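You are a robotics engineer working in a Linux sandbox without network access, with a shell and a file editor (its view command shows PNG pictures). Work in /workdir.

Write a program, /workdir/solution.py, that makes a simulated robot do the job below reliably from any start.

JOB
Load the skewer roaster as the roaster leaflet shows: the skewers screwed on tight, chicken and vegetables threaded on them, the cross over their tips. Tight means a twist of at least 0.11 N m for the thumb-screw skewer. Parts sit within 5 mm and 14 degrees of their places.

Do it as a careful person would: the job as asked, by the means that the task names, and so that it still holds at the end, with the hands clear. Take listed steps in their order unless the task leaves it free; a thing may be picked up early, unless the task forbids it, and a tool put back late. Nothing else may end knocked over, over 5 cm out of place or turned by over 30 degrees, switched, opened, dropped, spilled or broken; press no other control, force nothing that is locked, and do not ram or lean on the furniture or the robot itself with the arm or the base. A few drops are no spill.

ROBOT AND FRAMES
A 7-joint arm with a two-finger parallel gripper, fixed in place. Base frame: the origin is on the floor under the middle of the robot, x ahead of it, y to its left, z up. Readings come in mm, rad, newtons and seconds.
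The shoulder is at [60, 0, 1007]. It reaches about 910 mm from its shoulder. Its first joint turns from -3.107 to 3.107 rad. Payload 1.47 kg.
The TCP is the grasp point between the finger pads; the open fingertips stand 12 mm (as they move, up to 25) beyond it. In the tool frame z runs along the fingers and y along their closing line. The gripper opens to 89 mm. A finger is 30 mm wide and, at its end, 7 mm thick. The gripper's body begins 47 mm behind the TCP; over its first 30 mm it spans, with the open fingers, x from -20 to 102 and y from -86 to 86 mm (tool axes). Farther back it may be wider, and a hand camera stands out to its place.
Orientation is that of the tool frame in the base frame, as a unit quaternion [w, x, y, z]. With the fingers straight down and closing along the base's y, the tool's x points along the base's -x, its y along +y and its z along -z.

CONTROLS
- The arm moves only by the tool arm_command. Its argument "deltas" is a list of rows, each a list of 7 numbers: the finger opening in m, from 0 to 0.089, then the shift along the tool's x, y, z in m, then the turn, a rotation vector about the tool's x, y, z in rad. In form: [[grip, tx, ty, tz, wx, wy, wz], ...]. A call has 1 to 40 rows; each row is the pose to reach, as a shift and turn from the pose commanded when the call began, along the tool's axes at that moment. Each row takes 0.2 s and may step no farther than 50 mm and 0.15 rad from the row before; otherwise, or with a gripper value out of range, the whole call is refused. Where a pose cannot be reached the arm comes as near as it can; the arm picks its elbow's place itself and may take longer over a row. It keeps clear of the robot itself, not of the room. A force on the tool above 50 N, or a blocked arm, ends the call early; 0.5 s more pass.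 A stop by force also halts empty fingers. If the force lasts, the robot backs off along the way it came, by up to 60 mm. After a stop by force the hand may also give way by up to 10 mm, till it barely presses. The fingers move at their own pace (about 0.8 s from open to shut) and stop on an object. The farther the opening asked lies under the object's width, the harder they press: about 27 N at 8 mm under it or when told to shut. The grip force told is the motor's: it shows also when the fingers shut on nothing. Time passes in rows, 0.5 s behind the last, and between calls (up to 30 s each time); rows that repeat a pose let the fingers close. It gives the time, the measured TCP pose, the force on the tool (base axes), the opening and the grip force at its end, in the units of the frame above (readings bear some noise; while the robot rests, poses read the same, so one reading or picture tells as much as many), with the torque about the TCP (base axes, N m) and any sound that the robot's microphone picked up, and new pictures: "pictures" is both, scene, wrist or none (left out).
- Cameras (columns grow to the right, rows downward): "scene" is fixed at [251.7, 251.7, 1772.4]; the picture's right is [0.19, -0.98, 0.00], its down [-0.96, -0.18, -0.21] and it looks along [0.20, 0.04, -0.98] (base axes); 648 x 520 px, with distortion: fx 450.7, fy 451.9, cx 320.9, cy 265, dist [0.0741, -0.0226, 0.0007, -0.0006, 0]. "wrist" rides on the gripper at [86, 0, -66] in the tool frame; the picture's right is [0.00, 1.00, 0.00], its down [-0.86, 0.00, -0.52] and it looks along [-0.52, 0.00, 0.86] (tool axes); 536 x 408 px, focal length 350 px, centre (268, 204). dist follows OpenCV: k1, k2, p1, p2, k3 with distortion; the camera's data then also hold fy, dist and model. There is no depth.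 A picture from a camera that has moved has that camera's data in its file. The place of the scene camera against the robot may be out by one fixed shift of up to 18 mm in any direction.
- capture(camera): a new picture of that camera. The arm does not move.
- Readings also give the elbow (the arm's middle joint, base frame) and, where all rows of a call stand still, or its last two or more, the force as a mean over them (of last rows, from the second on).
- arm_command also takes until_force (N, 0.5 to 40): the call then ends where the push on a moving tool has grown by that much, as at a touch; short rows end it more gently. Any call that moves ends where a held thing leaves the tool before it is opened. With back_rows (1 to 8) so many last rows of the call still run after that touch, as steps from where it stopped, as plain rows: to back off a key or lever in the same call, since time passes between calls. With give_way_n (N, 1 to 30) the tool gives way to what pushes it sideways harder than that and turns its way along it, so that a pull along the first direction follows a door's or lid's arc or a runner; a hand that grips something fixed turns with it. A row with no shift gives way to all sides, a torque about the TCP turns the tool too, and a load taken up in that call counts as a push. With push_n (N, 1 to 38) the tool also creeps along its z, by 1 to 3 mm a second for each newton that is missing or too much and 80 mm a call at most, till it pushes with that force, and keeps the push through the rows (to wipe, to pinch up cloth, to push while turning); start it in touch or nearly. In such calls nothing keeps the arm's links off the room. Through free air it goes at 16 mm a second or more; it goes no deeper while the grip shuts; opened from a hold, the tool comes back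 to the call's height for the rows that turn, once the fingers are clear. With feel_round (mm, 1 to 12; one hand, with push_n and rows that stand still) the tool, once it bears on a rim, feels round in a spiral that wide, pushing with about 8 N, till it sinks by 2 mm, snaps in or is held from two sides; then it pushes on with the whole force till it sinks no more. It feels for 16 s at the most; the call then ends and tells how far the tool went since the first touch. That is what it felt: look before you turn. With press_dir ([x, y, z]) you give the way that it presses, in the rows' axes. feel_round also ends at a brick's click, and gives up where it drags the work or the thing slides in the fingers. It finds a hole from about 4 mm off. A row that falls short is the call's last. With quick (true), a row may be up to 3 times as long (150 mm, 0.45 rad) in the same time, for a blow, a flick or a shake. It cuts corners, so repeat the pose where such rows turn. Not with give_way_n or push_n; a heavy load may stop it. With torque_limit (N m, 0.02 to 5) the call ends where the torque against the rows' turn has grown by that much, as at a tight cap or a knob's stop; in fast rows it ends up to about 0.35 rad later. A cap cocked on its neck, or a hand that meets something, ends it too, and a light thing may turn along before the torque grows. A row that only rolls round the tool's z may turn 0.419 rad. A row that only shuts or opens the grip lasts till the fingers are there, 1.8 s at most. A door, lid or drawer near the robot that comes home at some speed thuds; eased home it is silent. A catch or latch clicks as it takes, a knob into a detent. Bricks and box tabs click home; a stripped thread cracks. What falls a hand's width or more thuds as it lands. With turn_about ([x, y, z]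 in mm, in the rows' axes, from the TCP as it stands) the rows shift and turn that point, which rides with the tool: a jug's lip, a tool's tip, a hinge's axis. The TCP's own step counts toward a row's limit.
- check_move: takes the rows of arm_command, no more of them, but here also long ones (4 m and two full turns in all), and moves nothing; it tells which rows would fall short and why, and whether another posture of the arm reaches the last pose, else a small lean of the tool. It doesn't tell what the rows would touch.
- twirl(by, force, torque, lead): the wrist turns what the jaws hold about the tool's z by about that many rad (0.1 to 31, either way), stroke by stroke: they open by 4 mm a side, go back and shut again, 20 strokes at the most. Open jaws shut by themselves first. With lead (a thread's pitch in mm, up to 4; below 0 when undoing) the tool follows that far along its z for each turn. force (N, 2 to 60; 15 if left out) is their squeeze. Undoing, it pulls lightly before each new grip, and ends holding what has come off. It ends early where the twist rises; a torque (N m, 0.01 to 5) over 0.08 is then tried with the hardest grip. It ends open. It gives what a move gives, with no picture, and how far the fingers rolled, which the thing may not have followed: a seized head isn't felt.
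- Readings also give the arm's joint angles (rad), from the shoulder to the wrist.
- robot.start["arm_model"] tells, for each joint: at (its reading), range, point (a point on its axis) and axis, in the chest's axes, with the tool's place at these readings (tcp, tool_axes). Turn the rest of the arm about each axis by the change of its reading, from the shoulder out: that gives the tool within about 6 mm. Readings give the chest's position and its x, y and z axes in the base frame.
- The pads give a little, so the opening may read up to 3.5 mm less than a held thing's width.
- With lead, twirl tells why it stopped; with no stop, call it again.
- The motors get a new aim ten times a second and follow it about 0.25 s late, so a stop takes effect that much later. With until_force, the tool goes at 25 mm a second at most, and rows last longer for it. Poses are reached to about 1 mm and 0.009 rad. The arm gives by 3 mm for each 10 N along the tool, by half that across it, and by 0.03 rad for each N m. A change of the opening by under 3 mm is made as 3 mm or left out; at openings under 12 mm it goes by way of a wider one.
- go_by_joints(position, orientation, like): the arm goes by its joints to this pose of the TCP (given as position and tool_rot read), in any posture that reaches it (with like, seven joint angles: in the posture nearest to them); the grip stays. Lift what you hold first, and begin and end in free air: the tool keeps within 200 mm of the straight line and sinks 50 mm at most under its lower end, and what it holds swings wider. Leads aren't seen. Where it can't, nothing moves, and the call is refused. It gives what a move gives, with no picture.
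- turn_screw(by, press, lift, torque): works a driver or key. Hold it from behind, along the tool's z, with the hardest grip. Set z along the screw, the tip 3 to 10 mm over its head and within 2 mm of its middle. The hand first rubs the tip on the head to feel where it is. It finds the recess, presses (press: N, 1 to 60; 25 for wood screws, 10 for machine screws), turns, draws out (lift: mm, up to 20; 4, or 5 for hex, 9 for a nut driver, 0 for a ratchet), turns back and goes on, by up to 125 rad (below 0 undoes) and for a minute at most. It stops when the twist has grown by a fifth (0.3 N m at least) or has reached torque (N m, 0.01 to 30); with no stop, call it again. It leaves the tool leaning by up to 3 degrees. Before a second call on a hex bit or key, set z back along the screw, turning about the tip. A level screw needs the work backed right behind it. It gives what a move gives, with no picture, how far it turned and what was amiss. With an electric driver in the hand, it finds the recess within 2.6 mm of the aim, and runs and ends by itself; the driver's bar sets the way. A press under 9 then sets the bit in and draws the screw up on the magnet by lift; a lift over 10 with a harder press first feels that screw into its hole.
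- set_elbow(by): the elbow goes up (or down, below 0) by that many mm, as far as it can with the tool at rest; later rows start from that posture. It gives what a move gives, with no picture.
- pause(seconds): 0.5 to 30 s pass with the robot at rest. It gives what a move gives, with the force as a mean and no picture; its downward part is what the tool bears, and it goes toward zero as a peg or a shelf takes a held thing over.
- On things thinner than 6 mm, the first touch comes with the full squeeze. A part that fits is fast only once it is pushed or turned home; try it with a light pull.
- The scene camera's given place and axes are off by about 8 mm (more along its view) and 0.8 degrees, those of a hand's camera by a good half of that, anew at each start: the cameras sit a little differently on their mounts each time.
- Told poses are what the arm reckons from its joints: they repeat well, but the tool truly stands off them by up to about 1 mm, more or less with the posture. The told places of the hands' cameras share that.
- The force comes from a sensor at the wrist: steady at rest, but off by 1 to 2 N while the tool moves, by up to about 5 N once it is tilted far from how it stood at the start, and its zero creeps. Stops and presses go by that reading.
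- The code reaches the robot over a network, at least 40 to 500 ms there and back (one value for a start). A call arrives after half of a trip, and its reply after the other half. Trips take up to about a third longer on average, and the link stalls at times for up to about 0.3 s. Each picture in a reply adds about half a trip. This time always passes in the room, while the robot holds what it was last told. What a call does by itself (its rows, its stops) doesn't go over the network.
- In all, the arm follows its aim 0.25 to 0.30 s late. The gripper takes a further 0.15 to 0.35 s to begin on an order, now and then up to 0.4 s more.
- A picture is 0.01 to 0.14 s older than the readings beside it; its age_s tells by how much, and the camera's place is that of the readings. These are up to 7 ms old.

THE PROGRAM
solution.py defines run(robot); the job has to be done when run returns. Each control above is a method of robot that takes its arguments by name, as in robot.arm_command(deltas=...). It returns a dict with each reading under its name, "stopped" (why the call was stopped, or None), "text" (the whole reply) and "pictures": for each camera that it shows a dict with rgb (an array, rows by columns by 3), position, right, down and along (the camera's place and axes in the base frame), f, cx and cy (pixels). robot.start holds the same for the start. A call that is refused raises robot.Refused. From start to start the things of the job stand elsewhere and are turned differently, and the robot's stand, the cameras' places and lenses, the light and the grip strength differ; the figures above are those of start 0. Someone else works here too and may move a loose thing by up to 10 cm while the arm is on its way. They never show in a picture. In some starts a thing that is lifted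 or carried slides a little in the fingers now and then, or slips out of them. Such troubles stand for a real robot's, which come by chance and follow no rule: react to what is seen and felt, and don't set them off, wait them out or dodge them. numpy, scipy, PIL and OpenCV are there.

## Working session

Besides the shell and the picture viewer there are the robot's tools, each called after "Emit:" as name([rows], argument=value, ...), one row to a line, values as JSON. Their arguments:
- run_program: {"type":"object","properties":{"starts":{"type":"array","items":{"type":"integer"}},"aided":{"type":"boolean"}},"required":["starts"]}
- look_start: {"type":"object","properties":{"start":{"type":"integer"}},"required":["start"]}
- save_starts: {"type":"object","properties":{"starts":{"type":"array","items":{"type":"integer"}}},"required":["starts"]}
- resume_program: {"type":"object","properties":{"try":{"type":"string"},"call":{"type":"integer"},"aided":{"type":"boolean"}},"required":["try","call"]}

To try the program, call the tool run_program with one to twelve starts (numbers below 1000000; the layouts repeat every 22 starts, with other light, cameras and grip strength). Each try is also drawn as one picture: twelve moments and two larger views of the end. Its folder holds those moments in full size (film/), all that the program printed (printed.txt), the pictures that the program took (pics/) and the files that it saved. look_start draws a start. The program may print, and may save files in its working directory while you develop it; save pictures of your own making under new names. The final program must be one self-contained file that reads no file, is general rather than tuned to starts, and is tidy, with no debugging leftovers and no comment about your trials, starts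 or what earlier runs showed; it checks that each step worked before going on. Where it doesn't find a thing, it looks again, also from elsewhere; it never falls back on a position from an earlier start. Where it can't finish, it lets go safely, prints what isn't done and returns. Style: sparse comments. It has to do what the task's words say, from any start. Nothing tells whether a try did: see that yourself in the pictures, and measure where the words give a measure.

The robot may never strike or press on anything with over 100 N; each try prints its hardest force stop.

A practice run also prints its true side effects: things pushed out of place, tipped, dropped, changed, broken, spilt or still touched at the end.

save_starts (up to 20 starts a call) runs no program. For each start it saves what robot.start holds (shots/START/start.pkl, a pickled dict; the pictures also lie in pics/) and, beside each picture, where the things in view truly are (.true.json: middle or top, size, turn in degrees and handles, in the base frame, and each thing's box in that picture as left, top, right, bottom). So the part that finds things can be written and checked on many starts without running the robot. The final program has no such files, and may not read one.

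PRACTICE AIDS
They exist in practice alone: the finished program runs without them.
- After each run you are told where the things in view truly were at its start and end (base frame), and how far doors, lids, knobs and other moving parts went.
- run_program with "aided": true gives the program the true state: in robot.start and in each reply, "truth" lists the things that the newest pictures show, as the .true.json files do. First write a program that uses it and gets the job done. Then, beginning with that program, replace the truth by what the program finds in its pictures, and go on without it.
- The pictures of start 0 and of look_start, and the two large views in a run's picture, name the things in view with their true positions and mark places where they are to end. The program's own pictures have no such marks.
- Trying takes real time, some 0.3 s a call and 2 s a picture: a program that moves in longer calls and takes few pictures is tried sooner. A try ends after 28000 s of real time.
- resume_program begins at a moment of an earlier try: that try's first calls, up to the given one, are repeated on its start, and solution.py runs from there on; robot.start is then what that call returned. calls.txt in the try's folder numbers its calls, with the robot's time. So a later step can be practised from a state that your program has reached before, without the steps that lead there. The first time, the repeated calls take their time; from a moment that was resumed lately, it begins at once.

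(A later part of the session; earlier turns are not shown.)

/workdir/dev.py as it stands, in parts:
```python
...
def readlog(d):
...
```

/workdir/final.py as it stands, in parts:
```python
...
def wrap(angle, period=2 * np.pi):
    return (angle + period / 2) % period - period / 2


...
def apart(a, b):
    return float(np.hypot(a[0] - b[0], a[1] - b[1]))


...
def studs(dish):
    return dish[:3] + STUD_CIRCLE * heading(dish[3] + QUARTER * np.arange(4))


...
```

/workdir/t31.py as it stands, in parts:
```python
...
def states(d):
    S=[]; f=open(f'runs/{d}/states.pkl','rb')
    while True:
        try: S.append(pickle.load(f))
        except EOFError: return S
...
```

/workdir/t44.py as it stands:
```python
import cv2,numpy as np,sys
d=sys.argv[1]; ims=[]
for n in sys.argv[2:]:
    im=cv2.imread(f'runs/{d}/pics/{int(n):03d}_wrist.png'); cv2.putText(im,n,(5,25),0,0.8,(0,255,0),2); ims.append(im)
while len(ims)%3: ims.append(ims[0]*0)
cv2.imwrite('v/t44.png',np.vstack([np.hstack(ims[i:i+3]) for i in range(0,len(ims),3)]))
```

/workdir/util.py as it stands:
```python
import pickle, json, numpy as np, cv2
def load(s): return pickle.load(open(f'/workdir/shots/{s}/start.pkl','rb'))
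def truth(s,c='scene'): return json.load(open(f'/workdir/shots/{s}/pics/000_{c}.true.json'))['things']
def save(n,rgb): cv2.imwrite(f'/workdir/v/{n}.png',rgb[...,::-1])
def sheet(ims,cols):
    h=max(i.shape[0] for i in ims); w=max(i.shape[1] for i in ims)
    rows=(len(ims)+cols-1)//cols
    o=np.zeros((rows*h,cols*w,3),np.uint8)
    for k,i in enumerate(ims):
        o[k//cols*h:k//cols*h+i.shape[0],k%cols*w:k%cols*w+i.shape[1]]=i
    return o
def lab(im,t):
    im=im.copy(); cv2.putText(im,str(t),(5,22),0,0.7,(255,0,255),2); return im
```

View /workdir/v/t44.png

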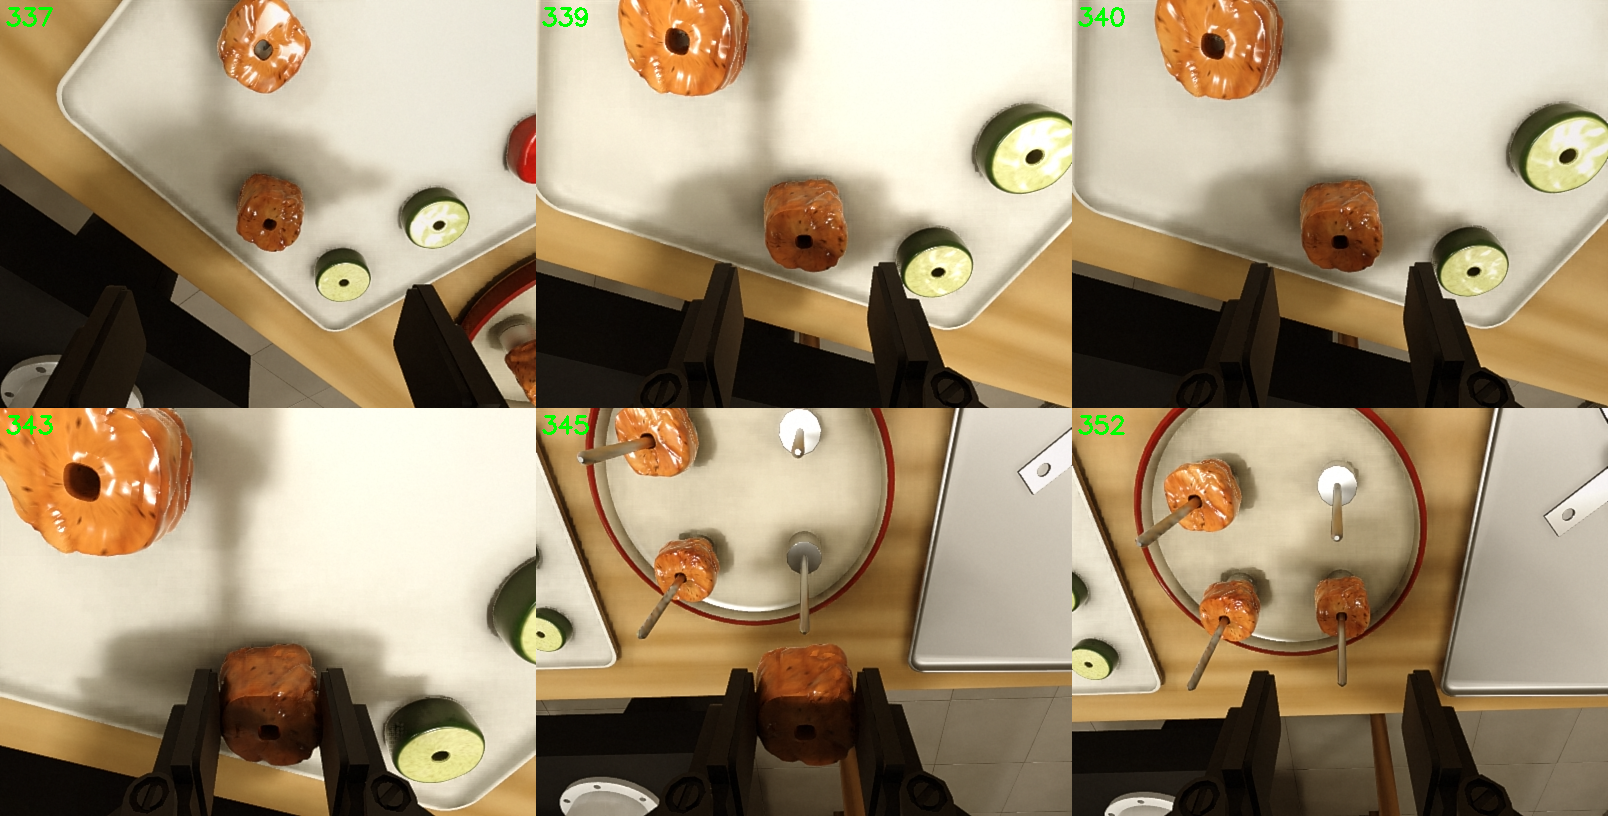

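```bash
cd /workdir; python t44.py 028_start106 308 311 313 324 327 329 357 360 362 321 336 369
```

```text
(no output)
```

View /workdir/v/t44.png

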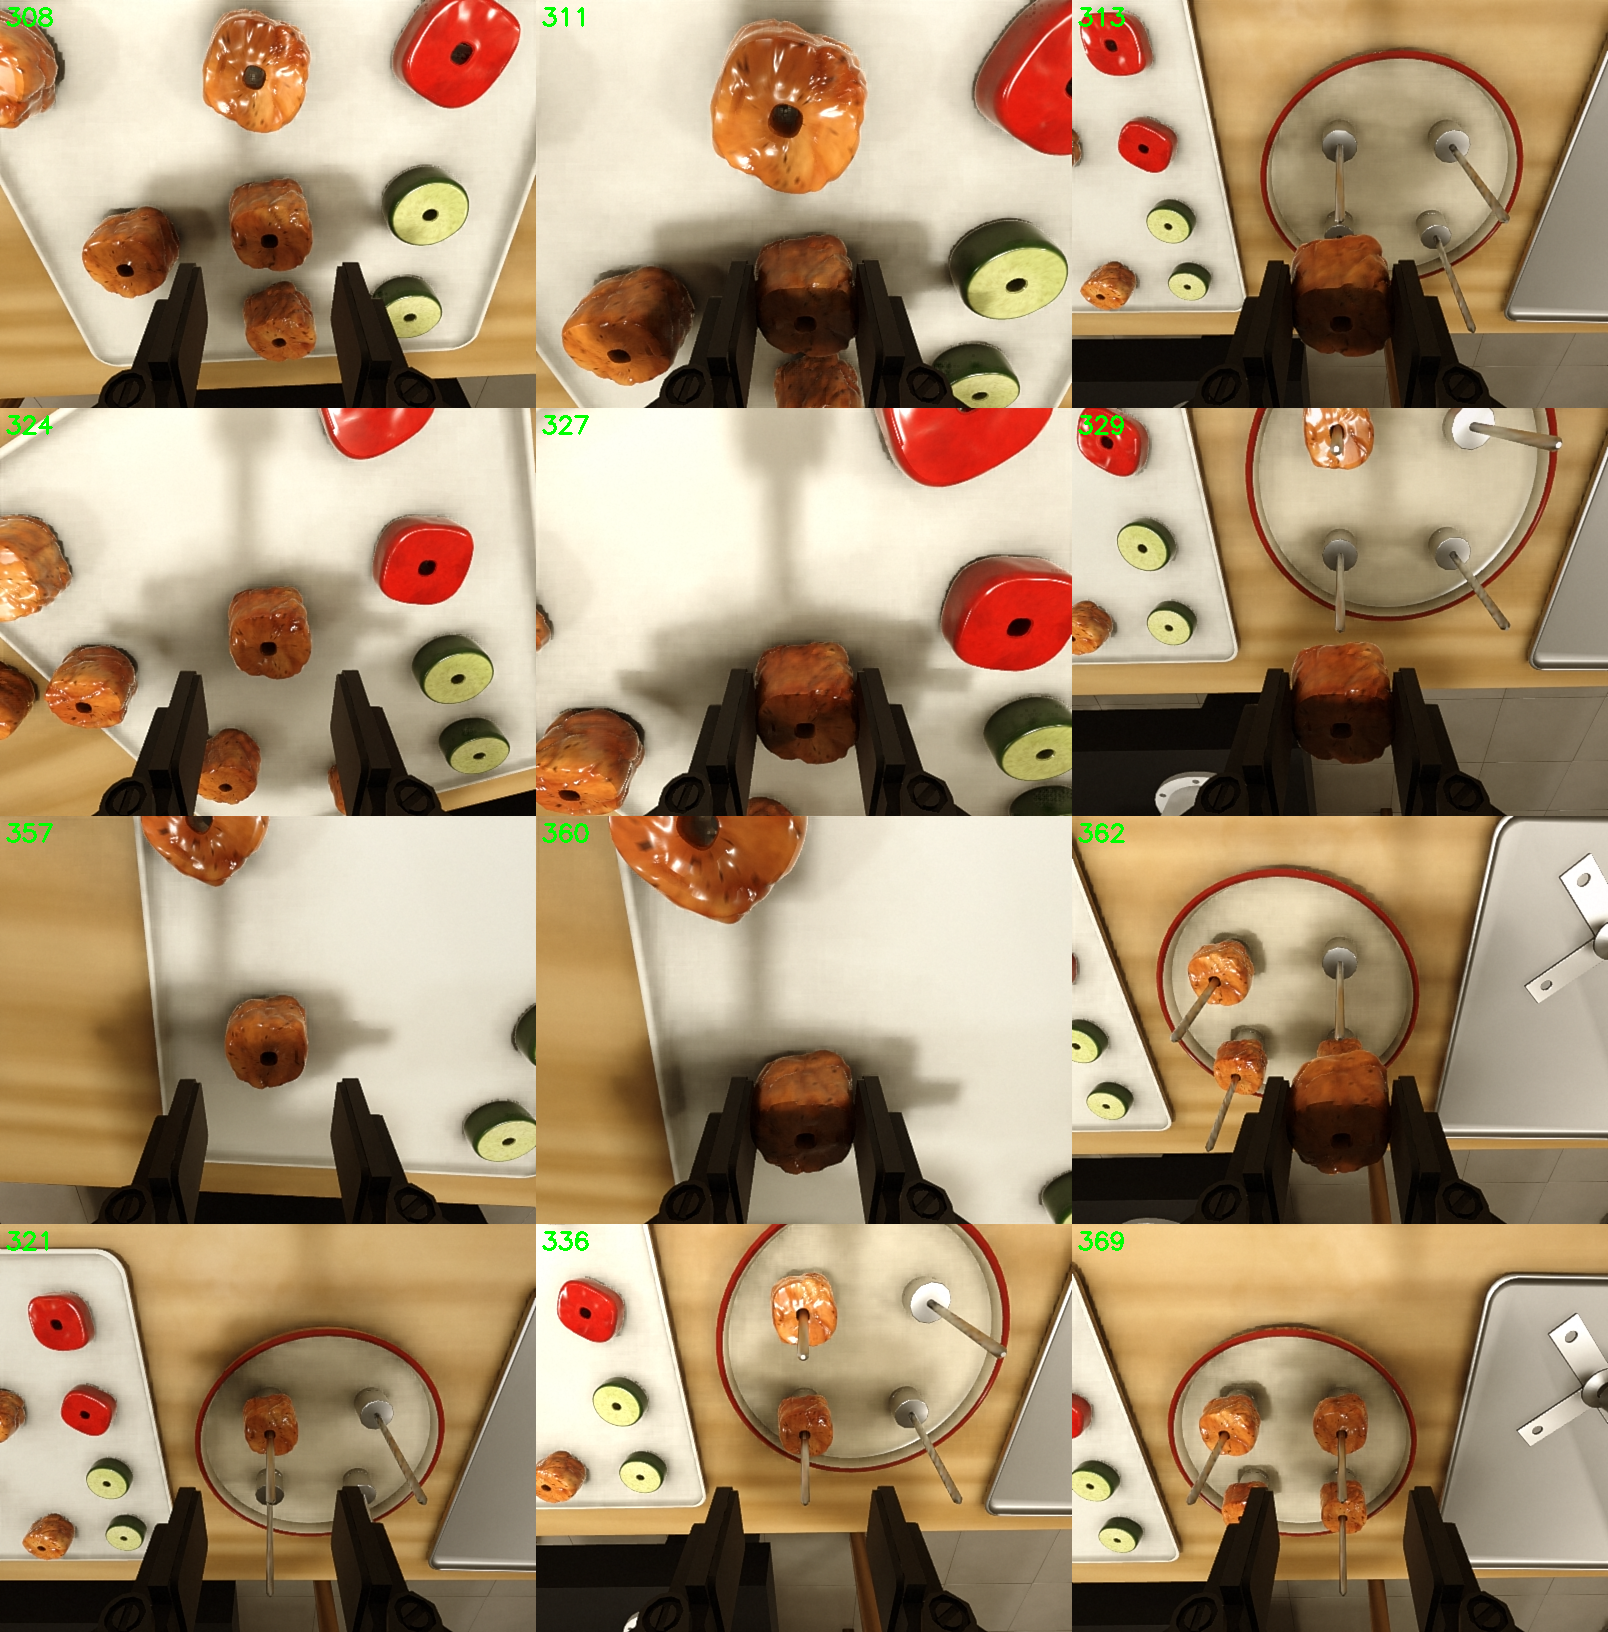

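```bash
cd /workdir; cp solution.py bak/solution_028.py; cat > solution.py <<'E'
def run(robot):
    r = robot.capture(camera="wrist")
    s = robot.capture(camera="scene")
    seen = {}
    for each in (robot.start, r, s):
        for t in each.get("truth") or []:
            seen[t["name"], tuple(t["centre"])] = t
    for t in seen.values():
        if "chicken" in t["name"] or "pepper" in t["name"] or "dish" in t["name"]:
            print(t["name"], t["centre"], t["yaw"])
E
```

```text
(no output)
```

Emit:
resume_program(try="028_start106", call=369, aided=true)

```text
start 106: the program ran to its end; ended at 1090 s after 2 calls; force stops 0; side effects: none; picture: runs/029_start106/film.png
truly, at the start (base frame, mm): spiced chicken chunk middle [507.0, 204.0, 754.0], turned 7.0 degrees; spiced chicken chunk middle [658.0, 147.0, 754.0], turned -43.0 degrees; red pepper chunk middle [553.0, -35.0, 752.0], turned -90.0 degrees; spiced chicken chunk middle [561.0, 124.0, 758.0], turned -114.0 degrees; spiced chicken chunk middle [483.0, 40.0, 758.0], turned -25.0 degrees; courgette round middle [413.0, -35.0, 752.0], turned -70.0 degrees; spiced chicken chunk middle [401.0, 109.0, 758.0], turned -174.0 degrees; spiced chicken chunk middle [413.0, 40.0, 758.0], turned 0.0 degrees; courgette round middle [343.0, -35.0, 752.0], turned -50.0 degrees; spiced chicken chunk middle [491.0, 138.0, 758.0], turned 58.0 degrees; spiced chicken chunk middle [343.0, 40.0, 758.0], turned 25.0 degrees; red pepper chunk middle [483.0, -35.0, 752.0], turned -30.0 degrees; top cross middle [496.0, -467.0, 761.0], turned -92.0 degrees; thumb-screw skewer middle [325.0, -412.0, 800.0], turned -92.0 degrees; thumb-screw skewer middle [322.0, -511.0, 800.0], turned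 -92.0 degrees; thumb-screw skewer middle [393.0, -414.0, 800.0], turned -92.0 degrees
truly, at the end (base frame, mm): spiced chicken chunk middle [507.0, 204.0, 754.0], turned 7.0 degrees; spiced chicken chunk middle [658.0, 147.0, 754.0], turned -43.0 degrees; red pepper chunk middle [408.0, -259.0, 805.0], turned 175.0 degrees; spiced chicken chunk middle [561.0, 124.0, 758.0], turned -114.0 degrees; spiced chicken chunk middle [408.0, -179.0, 783.0], turned 1.0 degrees; courgette round middle [408.0, -180.0, 805.0], turned -117.0 degrees; spiced chicken chunk middle [488.0, -260.0, 783.0], turned -174.0 degrees; spiced chicken chunk middle [488.0, -179.0, 783.0], turned 5.0 degrees; courgette round middle [343.0, -35.0, 752.0], turned -50.0 degrees; spiced chicken chunk middle [491.0, 138.0, 758.0], turned 58.0 degrees; spiced chicken chunk middle [408.0, -259.0, 783.0], turned -21.0 degrees; red pepper chunk middle [489.0, -180.0, 805.0], turned 1.0 degrees; top cross middle [496.0, -467.0, 761.0], turned -92.0 degrees; thumb-screw skewer middle [408.0, -179.0, 807.0], turned 86.0 degrees; thumb-screw skewer middle [408.0, -259.0, 807.0], turned 74.0 degrees; thumb-screw skewer middle [488.0, -179.0, 807.0], turned 73.0 degrees
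spiced chicken chunk [658.0, 147.0, 754.0] -43.0
red pepper chunk [408.0, -259.0, 805.0] 175.0
spiced chicken chunk [561.0, 124.0, 758.0] -114.0
spiced chicken chunk [408.0, -179.0, 783.0] 1.0
spiced chicken chunk [488.0, -260.0, 783.0] -174.0
spiced chicken chunk [488.0, -179.0, 783.0] 5.0
spiced chicken chunk [491.0, 138.0, 758.0] 58.0
spiced chicken chunk [408.0, -259.0, 783.0] -21.0
red pepper chunk [489.0, -180.0, 805.0] 1.0
spiced chicken chunk [507.0, 204.0, 754.0] 7.0
```

```bash
cd /workdir; cat runs/028_start106/pics/352_wrist.json; echo; head -30 runs/028_start106/calls.txt; tail -3 runs/028_start106/calls.txt; ls runs/028_start106/pics | tail -3; sed -n 270,372p runs/028_start106/calls.txt | awk '{printf "%s:%s ", $1,$2}'
```

```text
{"position": [527.8, -261.2, 993.4], "right": [-0.0278, -0.9996, 0.0041], "down": [-0.8529, 0.0259, 0.5215], "along": [-0.5214, 0.011, -0.8533], "f": 349.6, "cx": 268.0, "cy": 204.0, "age_s": 0.048}
1 2.5 s arm_command
2 4.5 s go_by_joints
3 8.0 s arm_command
4 9.7 s arm_command
5 13.3 s arm_command
6 15.1 s arm_command
7 18.7 s arm_command
8 22.3 s arm_command
9 28.1 s arm_command
10 32.5 s arm_command
11 36.8 s arm_command
12 49.8 s arm_command
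13 54.0 s arm_command
14 58.4 s arm_command
15 62.8 s arm_command
16 85.7 s arm_command
17 89.5 s arm_command
18 93.2 s arm_command
19 96.7 s arm_command
20 98.9 s arm_command
21 100.0 s arm_command
22 102.2 s arm_command
23 108.0 s arm_command
24 109.7 s arm_command
25 111.9 s arm_command
26 114.1 s arm_command
27 116.0 s arm_command
28 118.8 s arm_command
29 121.1 s arm_command
30 122.9 s arm_command
463 1359.0 s arm_command
464 1361.3 s arm_command
465 1365.5 s arm_command
518_wrist.png
519_wrist.json
519_wrist.png
270:796.8 271:799.2 272:800.7 273:804.9 274:810.6 275:812.5 276:814.7 277:817.0 278:821.5 279:825.3 280:828.1 281:831.3 282:833.3 283:834.4 284:836.6 285:840.6 286:842.9 287:847.0 288:852.8 289:854.7 290:856.8 291:859.2 292:863.8 293:867.6 294:871.0 295:872.8 296:876.2 297:878.1 298:879.3 299:881.5 300:886.2 301:888.6 302:892.7 303:898.5 304:900.4 305:902.5 306:904.9 307:910.5 308:912.2 309:916.0 310:917.8 311:920.3 312:923.6 313:925.5 314:926.6 315:928.8 316:934.0 317:936.4 318:940.5 319:946.2 320:948.3 321:950.5 322:952.8 323:956.6 324:960.4 325:962.8 326:966.0 327:968.2 328:969.3 329:971.5 330:975.0 331:977.4 332:981.5 333:986.0 334:988.5 335:990.4 336:992.6 337:994.9 338:998.2 339:1002.0 340:1005.0 341:1008.2 342:1010.1 343:1011.3 344:1013.5 345:1016.8 346:1019.1 347:1023.3 348:1027.8 349:1030.7 350:1032.6 351:1034.8 352:1037.1 353:1040.8 354:1044.8 355:1048.1 356:1051.6 357:1053.5 358:1054.6 359:1056.8 360:1061.2 361:1063.5 362:1067.7 363:1072.2 364:1074.7 365:1076.7 366:1078.8 367:1081.1 368:1085.0 369:1088.8 370:1091.7 371:1094.9 372:1096.8 
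```

Emit:
resume_program(try="028_start106", call=324, aided=true)

```text
start 106: the program ran to its end; ended at 962 s after 2 calls; force stops 0; side effects: none; picture: runs/030_start106/film.png
truly, at the start (base frame, mm): spiced chicken chunk middle [507.0, 204.0, 754.0], turned 7.0 degrees; spiced chicken chunk middle [658.0, 147.0, 754.0], turned -43.0 degrees; red pepper chunk middle [553.0, -35.0, 752.0], turned -90.0 degrees; spiced chicken chunk middle [561.0, 124.0, 758.0], turned -114.0 degrees; spiced chicken chunk middle [483.0, 40.0, 758.0], turned -25.0 degrees; courgette round middle [413.0, -35.0, 752.0], turned -70.0 degrees; spiced chicken chunk middle [401.0, 109.0, 758.0], turned -174.0 degrees; spiced chicken chunk middle [413.0, 40.0, 758.0], turned 0.0 degrees; courgette round middle [343.0, -35.0, 752.0], turned -50.0 degrees; spiced chicken chunk middle [491.0, 138.0, 758.0], turned 58.0 degrees; spiced chicken chunk middle [343.0, 40.0, 758.0], turned 25.0 degrees; red pepper chunk middle [483.0, -35.0, 752.0], turned -30.0 degrees; top cross middle [496.0, -467.0, 761.0], turned -92.0 degrees; thumb-screw skewer middle [325.0, -412.0, 800.0], turned -92.0 degrees; thumb-screw skewer middle [322.0, -511.0, 800.0], turned -92.0 degrees; thumb-screw skewer middle [393.0, -414.0, 800.0], turned -92.0 degrees
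truly, at the end (base frame, mm): spiced chicken chunk middle [507.0, 204.0, 754.0], turned 7.0 degrees; spiced chicken chunk middle [658.0, 147.0, 754.0], turned -43.0 degrees; red pepper chunk middle [553.0, -35.0, 752.0], turned -90.0 degrees; spiced chicken chunk middle [561.0, 124.0, 758.0], turned -114.0 degrees; spiced chicken chunk middle [408.0, -179.0, 783.0], turned 1.0 degrees; courgette round middle [413.0, -35.0, 752.0], turned -70.0 degrees; spiced chicken chunk middle [488.0, -260.0, 783.0], turned -174.0 degrees; spiced chicken chunk middle [488.0, -179.0, 783.0], turned 5.0 degrees; courgette round middle [343.0, -35.0, 752.0], turned -50.0 degrees; spiced chicken chunk middle [491.0, 138.0, 758.0], turned 58.0 degrees; spiced chicken chunk middle [408.0, -259.0, 783.0], turned 1.0 degrees; red pepper chunk middle [483.0, -35.0, 752.0], turned -30.0 degrees; top cross middle [496.0, -467.0, 761.0], turned -92.0 degrees; thumb-screw skewer middle [408.0, -179.0, 807.0], turned 86.0 degrees; thumb-screw skewer middle [408.0, -259.0, 807.0], turned 74.0 degrees; thumb-screw skewer middle [488.0, -179.0, 807.0], turned 73.0 degrees
spiced chicken chunk [507.0, 204.0, 754.0] 7.0
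spiced chicken chunk [658.0, 147.0, 754.0] -43.0
red pepper chunk [553.0, -35.0, 752.0] -90.0
spiced chicken chunk [561.0, 124.0, 758.0] -114.0
spiced chicken chunk [408.0, -179.0, 783.0] 1.0
spiced chicken chunk [488.0, -260.0, 783.0] -174.0
spiced chicken chunk [488.0, -179.0, 783.0] 5.0
spiced chicken chunk [491.0, 138.0, 758.0] 58.0
spiced chicken chunk [408.0, -259.0, 783.0] 1.0
red pepper chunk [483.0, -35.0, 752.0] -30.0
```

```bash
cd /workdir; python t44.py 028_start106 393 400 404 407 409 416; for n in 393 400 404 407 409 416; do cat runs/028_start106/pics/${n}_wrist.json; echo; done
```

```text
{"position": [466.3, -245.5, 987.5], "right": [-0.757, -0.6534, -0.0023], "down": [-0.5596, 0.6465, 0.5185], "along": [-0.3374, 0.3938, -0.8551], "f": 349.6, "cx": 268.0, "cy": 204.0, "age_s": 0.044}
{"position": [486.7, -269.9, 1009.8], "right": [-0.76, -0.6499, 0.0007], "down": [-0.5557, 0.6506, 0.5175], "along": [-0.3367, 0.3929, -0.8557], "f": 349.6, "cx": 268.0, "cy": 204.0, "age_s": 0.026}
{"position": [546.7, 53.1, 882.1], "right": [0.9965, 0.0834, 0.0021], "down": [0.0701, -0.8516, 0.5195], "along": [0.0451, -0.5176, -0.8544], "f": 349.6, "cx": 268.0, "cy": 204.0, "age_s": 0.043}
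{"position": [546.6, 52.0, 837.1], "right": [0.9966, 0.0826, 0.0026], "down": [0.0693, -0.8517, 0.5193], "along": [0.0451, -0.5173, -0.8546], "f": 349.6, "cx": 268.0, "cy": 204.0, "age_s": 0.026}
{"position": [495.9, -257.6, 988.2], "right": [0.0226, -0.9997, -0.0006], "down": [-0.8542, -0.0196, 0.5197], "along": [-0.5195, -0.0112, -0.8544], "f": 349.6, "cx": 268.0, "cy": 204.0, "age_s": 0.027}
{"position": [528.0, -255.7, 1009.9], "right": [0.0234, -0.9997, 0.0002], "down": [-0.8551, -0.02, 0.518], "along": [-0.5179, -0.0122, -0.8554], "f": 349.6, "cx": 268.0, "cy": 204.0, "age_s": 0.051}
```

View /workdir/v/t44.png

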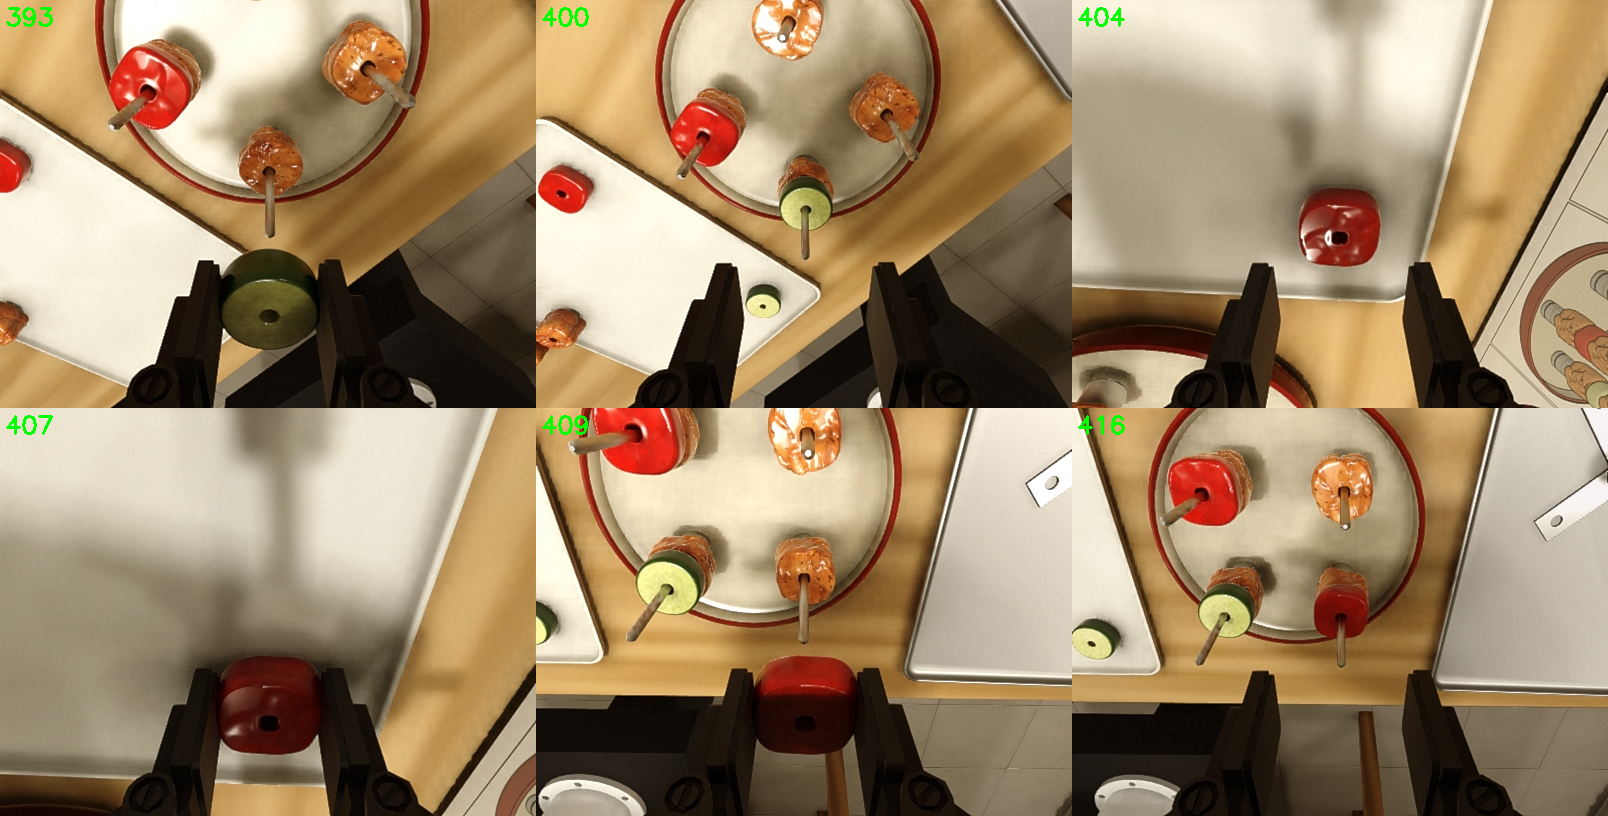

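```bash
cd /workdir; cat t31.py | head -30; ls -d runs/*/log.pkl | awk -F/ '{print $2}' | tr '\n' ' '; cat harness.py
```

```text
from dev import *
import sys,re
def states(d):
    S=[]; f=open(f'runs/{d}/states.pkl','rb')
    while True:
        try: S.append(pickle.load(f))
        except EOFError: return S
for d in sys.argv[1:] if __name__=="__main__" else []:
    L=readlog(d); m=Mount(L[0]); S=states(d); vars(m).update(S[-1][4])
    out=[]
    for t in open(f'runs/{d}/log.txt'):
        if ' track ' not in t: continue
        n=int(t.split()[0]); st=[s for s in S if s[0]<n][-1]
        job=Job.__new__(Job); vars(job).update(st[3]); v=View(full(d,L[n]),m)
        if st[1]!='tighten':
            kind={'screw_on':'skewer','cap':'cross'}.get(st[1]) or st[2][1]
            foot=at(v.tcp,0); 
            if kind=='skewer': foot=v.world(np.array([0,0,99.]))
            elif kind=='cross': foot=at(job.dish,job.dish[2]+TIP_Z+14)
            else: foot=studs(job.dish)[st[2][0]]+(TIP_Z+32)*UP
            for radius,height in cylinders(kind):
                v.hide(np.concatenate([circle(foot+z*UP,radius+2,12).points for z in (-3,height)]))
        r=fit([v],job.roaster_outline,job.dish,(3,3,.3,.03),(6,3,2))
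        s=fit([v],lambda v,x:job.roaster_outline(v,x)[3:],r.x,0.001,(2,))
        w=fit([v],lambda v,x:job.roaster_outline(v,x)[3:],r.x+[0,0,0,0.08],0.001,(2,))
        out.append('%s:%.2f/%d/%.2f'%(st[1][:2],s.support,s.seen,w.support))
    print(d[4:],' '.join(out),flush=True)
003_start0 004_start0 005_start0 005_start1 005_start5 006_start0 010_start0 012_start0 013_start0 014_start13 014_start18 014_start2 014_start21 014_start25 014_start30 014_start34 014_start7 015_start0 016_start13 016_start18 016_start2 016_start8 017_start2 017_start41 017_start42 017_start43 017_start45 017_start47 017_start48 017_start49 017_start50 017_start51 017_start53 017_start54 019_start2 019_start42 019_start45 019_start49 019_start50 019_start51 019_start53 019_start54 019_start55 019_start56 019_start58 019_start59 020_start60 020_start61 020_start62 020_start63 020_start64 020_start65 021_start60 021_start61 021_start62 021_start63 022_start61 022_start62 022_start64 022_start65 023_start2 023_start42 023_start50 023_start53 023_start54 023_start66 023_start67 023_start68 023_start69 023_start70 023_start71 023_start72 024_start73 024_start74 024_start75 024_start76 024_start77 024_start78 024_start79 024_start80 024_start81 024_start82 025_start73 025_start74 025_start75 025_start76 025_start78 025_start79 025_start80 025_start81 025_start82 026_start75 026_start76 026_start79 026_start80 026_start81 026_start83 026_start84 026_start85 026_start86 026_start87 027_start79 027_start81 027_start84 027_start85 027_start88 027_start89 027_start90 027_start91 027_start92 027_start93 

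# ======== dev harness
import pickle, traceback, time as _time
np.set_printoptions(suppress=True, linewidth=200, precision=2)
_LOG = open('log.txt', 'w')
class Proxy:
    def __init__(self, robot):
        self.robot = robot; self.start = robot.start; self.Refused = robot.Refused; self.n = 0
        self.out = open('log.pkl', 'wb'); self.keep('start', {}, robot.start)
    def keep(self, name, kw, r):
        d = {k: v for k, v in r.items() if k != 'pictures'}
        d['pictures'] = {c: {k: v for k, v in p.items() if k != 'rgb'} for c, p in (r.get('pictures') or {}).items()}
        d['n'] = self.n; d['call'] = name; d['kw'] = {k: (v[-1], len(v)) if k == 'deltas' else v for k, v in kw.items()}; d['tag'] = TAG[0]
        pickle.dump(d, self.out); self.out.flush(); self.last = r
        if r.get('truth'): self.truth = r['truth']
        if r.get('stopped'): note('STOP', r['stopped'][:70])
        for l in r.get('text', '').split('\n'):
            if 'sound' in l or 'heard' in l or 'thud' in l: note('SOUND', l)
    def __getattr__(self, name):
        def f(**kw):
            r = getattr(self.robot, name)(**kw); self.n += 1; self.keep(name, kw, r); return r
        return f
TAG = ['']; PX = [None]
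def note(*a):
    print(PX[0].n if PX[0] else 0, *[round(float(x), 3) if isinstance(x, (float, np.floating)) else x for x in a], file=_LOG, flush=True)
_run = run
def run(robot):
    PX[0] = Proxy(robot); t = _time.process_time()
    try: _run(PX[0])
    except Exception: note(traceback.format_exc()); print(traceback.format_exc()[-600:])
    note('END calls', PX[0].n, 'sim', PX[0].last['time'], 'cpu', _time.process_time() - t)
def truth_error(thing):
    T = [t for t in getattr(PX[0], 'truth', []) if thing.kind in t['name']]
    if not T: return ''
    t = min(T, key=lambda t: apart(t['centre'], thing.foot))
    return 'ERR %s %.0f' % (thing.foot - at(t['centre'], t['foot_top_z'][0]), np.degrees(wrap(thing.yaw - np.radians(t['yaw']), QUARTER)))
def truth_in_hand(view, kind, foot):
    T = [t for t in (PX[0].last.get('truth') or []) if kind in t['name']]
    if not T: return ''
    t = min(T, key=lambda t: np.linalg.norm(t['centre'] - foot))
    return 'TRUE %s tilt %s' % ((np.array(t['centre']) - t['size'][2] / 2 * UP - foot) @ view.tool, t.get('tilt'))

def checkpoint(job, name, arguments):
    TAG[0] = name; note('==', name, *arguments)
    state = {k: v for k, v in vars(job).items() if k not in ('robot', 'arm') and not callable(v)}
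    state['things'] = [tuple(t) for t in job.things]; state['bumps'] = [tuple(b) for b in job.bumps]
    state['stock'] = [tuple(t) for t in job.stock]
    state['dropped'] = job.dropped and tuple(job.dropped); state['held'] = None
    with open('states.pkl', 'ab') as f: pickle.dump((PX[0].n, name, arguments, state, vars(job.arm.mount), job.arm.opening), f)
def restore(robot, run_name, call):
    f = open('/workdir/runs/%s/states.pkl' % run_name, 'rb')
    while True:
        n, name, arguments, state, mount, opening = pickle.load(f)
        if n == call: break
    if 'wrist' not in (robot.start.get('pictures') or {}):
        robot.start = robot.arm_command(deltas=[[opening / 1000, 0, 0, 0, 0, 0, 0]], pictures='both')
    job = Job(robot); vars(job).update(state); vars(job.arm.mount).update(mount); job.arm.opening = opening
    job.things = [Thing(*t) for t in job.things]; job.bumps = [Pose(*b) for b in job.bumps]
    job.stock = [Thing(*t) for t in job.stock]
    job.dropped = job.dropped and Thing(*job.dropped)
    return job
```

Emit:
resume_program(try="028_start106", call=364, aided=true)

```text
start 106: the program ran to its end; ended at 1076 s after 2 calls; force stops 0; side effects: sk veg0 is still touched; picture: runs/031_start106/film.png
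truly, at the start (base frame, mm): spiced chicken chunk middle [507.0, 204.0, 754.0], turned 7.0 degrees; spiced chicken chunk middle [658.0, 147.0, 754.0], turned -43.0 degrees; red pepper chunk middle [553.0, -35.0, 752.0], turned -90.0 degrees; spiced chicken chunk middle [561.0, 124.0, 758.0], turned -114.0 degrees; spiced chicken chunk middle [483.0, 40.0, 758.0], turned -25.0 degrees; courgette round middle [413.0, -35.0, 752.0], turned -70.0 degrees; spiced chicken chunk middle [401.0, 109.0, 758.0], turned -174.0 degrees; spiced chicken chunk middle [413.0, 40.0, 758.0], turned 0.0 degrees; courgette round middle [343.0, -35.0, 752.0], turned -50.0 degrees; spiced chicken chunk middle [491.0, 138.0, 758.0], turned 58.0 degrees; spiced chicken chunk middle [343.0, 40.0, 758.0], turned 25.0 degrees; red pepper chunk middle [483.0, -35.0, 752.0], turned -30.0 degrees; top cross middle [496.0, -467.0, 761.0], turned -92.0 degrees; thumb-screw skewer middle [325.0, -412.0, 800.0], turned -92.0 degrees; thumb-screw skewer middle [322.0, -511.0, 800.0], turned -92.0 degrees; thumb-screw skewer middle [393.0, -414.0, 800.0], turned -92.0 degrees
truly, at the end (base frame, mm): spiced chicken chunk middle [507.0, 204.0, 754.0], turned 7.0 degrees; spiced chicken chunk middle [658.0, 147.0, 754.0], turned -43.0 degrees; red pepper chunk middle [409.0, -259.0, 806.0], turned 176.0 degrees; spiced chicken chunk middle [561.0, 124.0, 758.0], turned -114.0 degrees; spiced chicken chunk middle [408.0, -179.0, 783.0], turned 1.0 degrees; courgette round middle [408.0, -180.0, 805.0], turned -117.0 degrees; spiced chicken chunk middle [488.0, -260.0, 783.0], turned -174.0 degrees; spiced chicken chunk middle [488.0, -179.0, 783.0], turned 5.0 degrees; courgette round middle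 [343.0, -35.0, 752.0], turned -50.0 degrees; spiced chicken chunk middle [491.0, 138.0, 758.0], turned 58.0 degrees; spiced chicken chunk middle [408.0, -259.0, 783.0], turned -21.0 degrees; red pepper chunk middle [489.0, -180.0, 805.0], turned 1.0 degrees; top cross middle [496.0, -467.0, 761.0], turned -92.0 degrees; thumb-screw skewer middle [408.0, -179.0, 807.0], turned 86.0 degrees; thumb-screw skewer middle [408.0, -259.0, 807.0], turned 74.0 degrees; thumb-screw skewer middle [488.0, -179.0, 807.0], turned 73.0 degrees
spiced chicken chunk [507.0, 204.0, 754.0] 7.0
spiced chicken chunk [658.0, 147.0, 754.0] -43.0
red pepper chunk [408.0, -259.0, 806.0] 176.0
spiced chicken chunk [408.0, -179.0, 783.0] 1.0
spiced chicken chunk [488.0, -260.0, 783.0] -174.0
spiced chicken chunk [488.0, -179.0, 783.0] 5.0
spiced chicken chunk [491.0, 138.0, 758.0] 58.0
spiced chicken chunk [408.0, -259.0, 783.0] -21.0
red pepper chunk [489.0, -180.0, 805.0] 1.0
cast-iron roaster dish [448.0, -219.0, 750.0] -90.0
red pepper chunk [409.0, -259.0, 806.0] 176.0
spiced chicken chunk [561.0, 124.0, 758.0] -114.0
```

Emit:
resume_program(try="028_start106", call=363, aided=true)

```text
start 106: the program ran to its end; ended at 1074 s after 2 calls; force stops 0; side effects: sk veg0 is still touched; picture: runs/032_start106/film.png
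truly, at the start (base frame, mm): spiced chicken chunk middle [507.0, 204.0, 754.0], turned 7.0 degrees; spiced chicken chunk middle [658.0, 147.0, 754.0], turned -43.0 degrees; red pepper chunk middle [553.0, -35.0, 752.0], turned -90.0 degrees; spiced chicken chunk middle [561.0, 124.0, 758.0], turned -114.0 degrees; spiced chicken chunk middle [483.0, 40.0, 758.0], turned -25.0 degrees; courgette round middle [413.0, -35.0, 752.0], turned -70.0 degrees; spiced chicken chunk middle [401.0, 109.0, 758.0], turned -174.0 degrees; spiced chicken chunk middle [413.0, 40.0, 758.0], turned 0.0 degrees; courgette round middle [343.0, -35.0, 752.0], turned -50.0 degrees; spiced chicken chunk middle [491.0, 138.0, 758.0], turned 58.0 degrees; spiced chicken chunk middle [343.0, 40.0, 758.0], turned 25.0 degrees; red pepper chunk middle [483.0, -35.0, 752.0], turned -30.0 degrees; top cross middle [496.0, -467.0, 761.0], turned -92.0 degrees; thumb-screw skewer middle [325.0, -412.0, 800.0], turned -92.0 degrees; thumb-screw skewer middle [322.0, -511.0, 800.0], turned -92.0 degrees; thumb-screw skewer middle [393.0, -414.0, 800.0], turned -92.0 degrees
truly, at the end (base frame, mm): spiced chicken chunk middle [507.0, 204.0, 754.0], turned 7.0 degrees; spiced chicken chunk middle [658.0, 147.0, 754.0], turned -43.0 degrees; red pepper chunk middle [409.0, -259.0, 809.0], turned 177.0 degrees; spiced chicken chunk middle [561.0, 124.0, 758.0], turned -114.0 degrees; spiced chicken chunk middle [408.0, -179.0, 783.0], turned 1.0 degrees; courgette round middle [408.0, -180.0, 805.0], turned -117.0 degrees; spiced chicken chunk middle [488.0, -260.0, 783.0], turned -174.0 degrees; spiced chicken chunk middle [488.0, -179.0, 783.0], turned 5.0 degrees; courgette round middle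 [343.0, -35.0, 752.0], turned -50.0 degrees; spiced chicken chunk middle [491.0, 138.0, 758.0], turned 58.0 degrees; spiced chicken chunk middle [408.0, -259.0, 783.0], turned 1.0 degrees; red pepper chunk middle [489.0, -180.0, 805.0], turned 1.0 degrees; top cross middle [496.0, -467.0, 761.0], turned -92.0 degrees; thumb-screw skewer middle [408.0, -179.0, 807.0], turned 86.0 degrees; thumb-screw skewer middle [408.0, -259.0, 807.0], turned 74.0 degrees; thumb-screw skewer middle [488.0, -179.0, 807.0], turned 73.0 degrees
spiced chicken chunk [507.0, 204.0, 754.0] 7.0
spiced chicken chunk [658.0, 147.0, 754.0] -43.0
red pepper chunk [409.0, -259.0, 809.0] 177.0
spiced chicken chunk [408.0, -179.0, 783.0] 1.0
spiced chicken chunk [488.0, -260.0, 783.0] -174.0
spiced chicken chunk [488.0, -179.0, 783.0] 5.0
spiced chicken chunk [491.0, 138.0, 758.0] 58.0
spiced chicken chunk [408.0, -259.0, 783.0] 1.0
red pepper chunk [489.0, -180.0, 805.0] 1.0
cast-iron roaster dish [448.0, -219.0, 750.0] -90.0
spiced chicken chunk [561.0, 124.0, 758.0] -114.0
```

```bash
cd /workdir; cat > t45.py <<'E'
from dev import *
from t31 import states
import sys,re
rows=[]
for d in sys.argv[1:]:
    try: L=readlog(d); S=states(d); T=open(f'runs/{d}/log.txt').read().split('\n')
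    except Exception as e: continue
    if not any(l.get('truth') for l in L): continue
    for i,st in enumerate(S):
        if st[1]!='thread': continue
        stud,kind=st[2]; layer=len(st[3]['stacks'][stud]); n0=st[0]; n1=S[i+1][0] if i+1<len(S) else len(L)-1
        lines=[t for t in T if t[:1].isdigit() and n0<int(t.split()[0])<=n1]
        if any('TROUBLE' in t for t in lines) or layer<2: continue
        dish=st[3]['dish']; place=studs(dish)[stud]
        hov=[int(t.split()[0]) for t in lines if 'in hand 1' in t]; dn=[t for t in lines if ' down ' in t]
        if not hov or not dn: continue
        def yaw(n,z):
            c=[t for t in L[n].get('truth') or [] if apart(t['centre'],place)<8 and abs(z-t['centre'][2])<4 and 'skewer' not in t['name']]
            return c[0]['yaw'] if c else np.nan
        for z in (783,805)[:layer-1]:
            ch=wrap(yaw(n1,z)-yaw(hov[-1],z),360)
            rows.append((layer,z,ch,kind,d,n0,dn[-1]))
for layer,z in ((2,783),(3,783),(3,805)):
    c=np.array([r[2] for r in rows if r[:2]==(layer,z)]); c=c[~np.isnan(c)]
    print(layer,z,len(c),'sd %.1f'%c.std(),np.quantile(np.abs(c),(.5,.9,.97,1)))
for r in rows:
    if abs(r[2])>4: print(r)
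E
python t45.py $(ls -d runs/02[3-7]*/log.pkl | awk -F/ '{print $2}')
```

```text
2 783 127 sd 1.0 [ 0.  0.  1. 10.]
3 783 123 sd 0.5 [0. 0. 1. 4.]
3 805 123 sd 1.1 [0.   0.8  3.34 7.  ]
(2, 783, 10.0, 'pepper', '023_start54', 349, '361 down [-0.04 -0.07  0.32] lowest -4.0 twist 0.505')
(3, 805, 7.0, 'chicken', '023_start69', 385, '398 down [0.27 0.16 0.72] lowest -4.0 twist 0.08')
(3, 805, -6.0, 'chicken', '026_start86', 648, '660 down [ 0.38 -0.12 -0.17] lowest -4.0 twist 0.144')
(2, 783, -5.0, 'pepper', '027_start92', 460, '472 down [ 0.48 -0.12  0.31] lowest -4.0 twist 0.542')
```

```bash
cd /workdir; cp final.py solution.py; python t42.py $(for d in $(ls -d runs/02[3-7]*/log.pkl | awk -F/ '{print $2}'); do grep -q TRUE runs/$d/log.txt && echo $d; done); grep -n "def put_on" -A24 src/i_job.py; grep -n "def slip_on" -A36 src/i_job.py
```

```text
1 128 hover 1.4 sd 3.5 change -0.0 sd 2.2 end max 12.0 drop [11.51 12.93 13.61 14.07 23.34]
   drop 8 14 91 mean 0.0 sd 2.1 max 7
   drop 14 20 36 mean -0.2 sd 2.2 max 6
   drop 20 99 1 mean 4.0 sd 0.0 max 4
2 64 hover -0.3 sd 2.2 change -0.1 sd 0.3 end max 5.0 drop [-1.93 -0.49 -0.21  0.12  1.15]
3 123 hover 0.0 sd 2.0 change -0.0 sd 0.6 end max 7.0 drop [-2.45 -0.09  0.21  0.45  2.62]
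[ 1.   6.1  9.1 14.  14.5] (False, '023_start2', 252)
[ 1.   7.3 10.3 13.  12.8] (False, '023_start42', 306)
[ 1.   8.1  9.1 13.  12.9] (False, '025_start75', 267)
[  1.   -8.9 -10.9  13.   13. ] (False, '025_start76', 364)
[ 1.   7.9 11.9 15.  15. ] (False, '025_start78', 429)
[ 1.   8.2  9.2 13.  13.2] (False, '025_start82', 369)
[ 1.   6.  10.  13.  12.6] (False, '026_start76', 427)
[ 1.   9.  11.  13.  12.9] (False, '026_start76', 457)
[ 1.   9.  10.  14.  14.3] (False, '027_start91', 344)
727:    def put_on(self, stud, kind):
728-        self.fetch(kind)
729-        seat = self.stack_height(stud) - TIP_Z
730-        yaw = self.placing_yaw(studs(self.dish)[stud] + (TIP_Z + max(seat, -60)) * UP, self.dish[3] + QUARTER / 2)
731-
732-        def over_tip(height):
733-            return self.carrying(studs(self.dish)[stud] + (TIP_Z + height) * UP, yaw)
734-
735-        self.hover(lambda: over_tip(32))
736-        points, rods = hand_points(GRIP[kind]), [self.stack_posts(each)[0] for each in range(4)]
737-        body = points[points[:, 2] < -40]
738-        tips = [(x, y, 10, top) for x, y, _, top in rods]
739-        free = [height for height in np.arange(seat - 4, -11) if clearance(over_tip(height), body, tips) > 2.5]
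740-        lowest = min(free, default=-11)
741-        self.seat_part(over_tip, seat, lowest)
742-        self.stacks[stud].append(kind)
743-        self.let_go()
744-
745-    def thread(self, stud, kind):
746-        if self.stacks[stud][-1] != kind:
747-            self.put_on(stud, kind)
748-        top = studs(self.dish)[stud] + self.stack_height(stud) * UP
749-        view = self.look_at(top, 230, self.arm.pose.yaw)
750-        if food_kind(view.sample(view.rgb, top_face(top))) != kind:
751-            self.stacks[stud].pop()
692:    def slip_on(self, pose_at, seat, lowest):
693-        """Lowers the held part over the tips; pose_at(height) has its foot that far over them."""
694-        arm = self.arm
695-
696-        def sink(height, step):
697-            return arm.sink(pose_at(height).position[2], step)
698-
699-        for ahead in (0, -3, 3):
700-            if ahead and self.hover(lambda: pose_at(32)) > 3:
701-                break
702-            arm.move(pose_at(3).shifted(ahead * heading(pose_at(0).yaw)), 10)
703-            if sink(-11, 1) or sink(-11, 1):
704-                fast = max(lowest, seat + 4)
705-                if fast < -13 and not (sink(fast, 3) or sink(fast, 2)):
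706-                    break
707-                if lowest < fast:
708-                    sink(lowest, 1)
709-                note('down', arm.position - pose_at(seat).position, 'lowest', lowest - seat, 'twist', twist(arm.pose))  # dev
710-                return
711-            note('blocked', ahead, arm.position - pose_at(0).position)  # dev
712-        raise Trouble(f"the {self.held.thing.kind} does not go down over the tip")
713-
714-    def seat_part(self, pose_at, seat, lowest):
715-        """Slips the held part on and takes any sideways strain off it; one that slips out may yet be in place."""
716-        arm, unloaded = self.arm, self.arm.force()
717-        try:
718-            self.slip_on(pose_at, seat, lowest)
719-            strain = at(arm.force() - unloaded, 0)
720-            if np.linalg.norm(strain) > 1.5:
721-                arm.follow([arm.pose.shifted(1.3 * unit(strain))] * 2)
722-                note('strain', strain, arm.force() - unloaded)  # dev
723-        except Trouble:
724-            if self.holding():
725-                raise
726-
727-    def put_on(self, stud, kind):
728-        self.fetch(kind)
```

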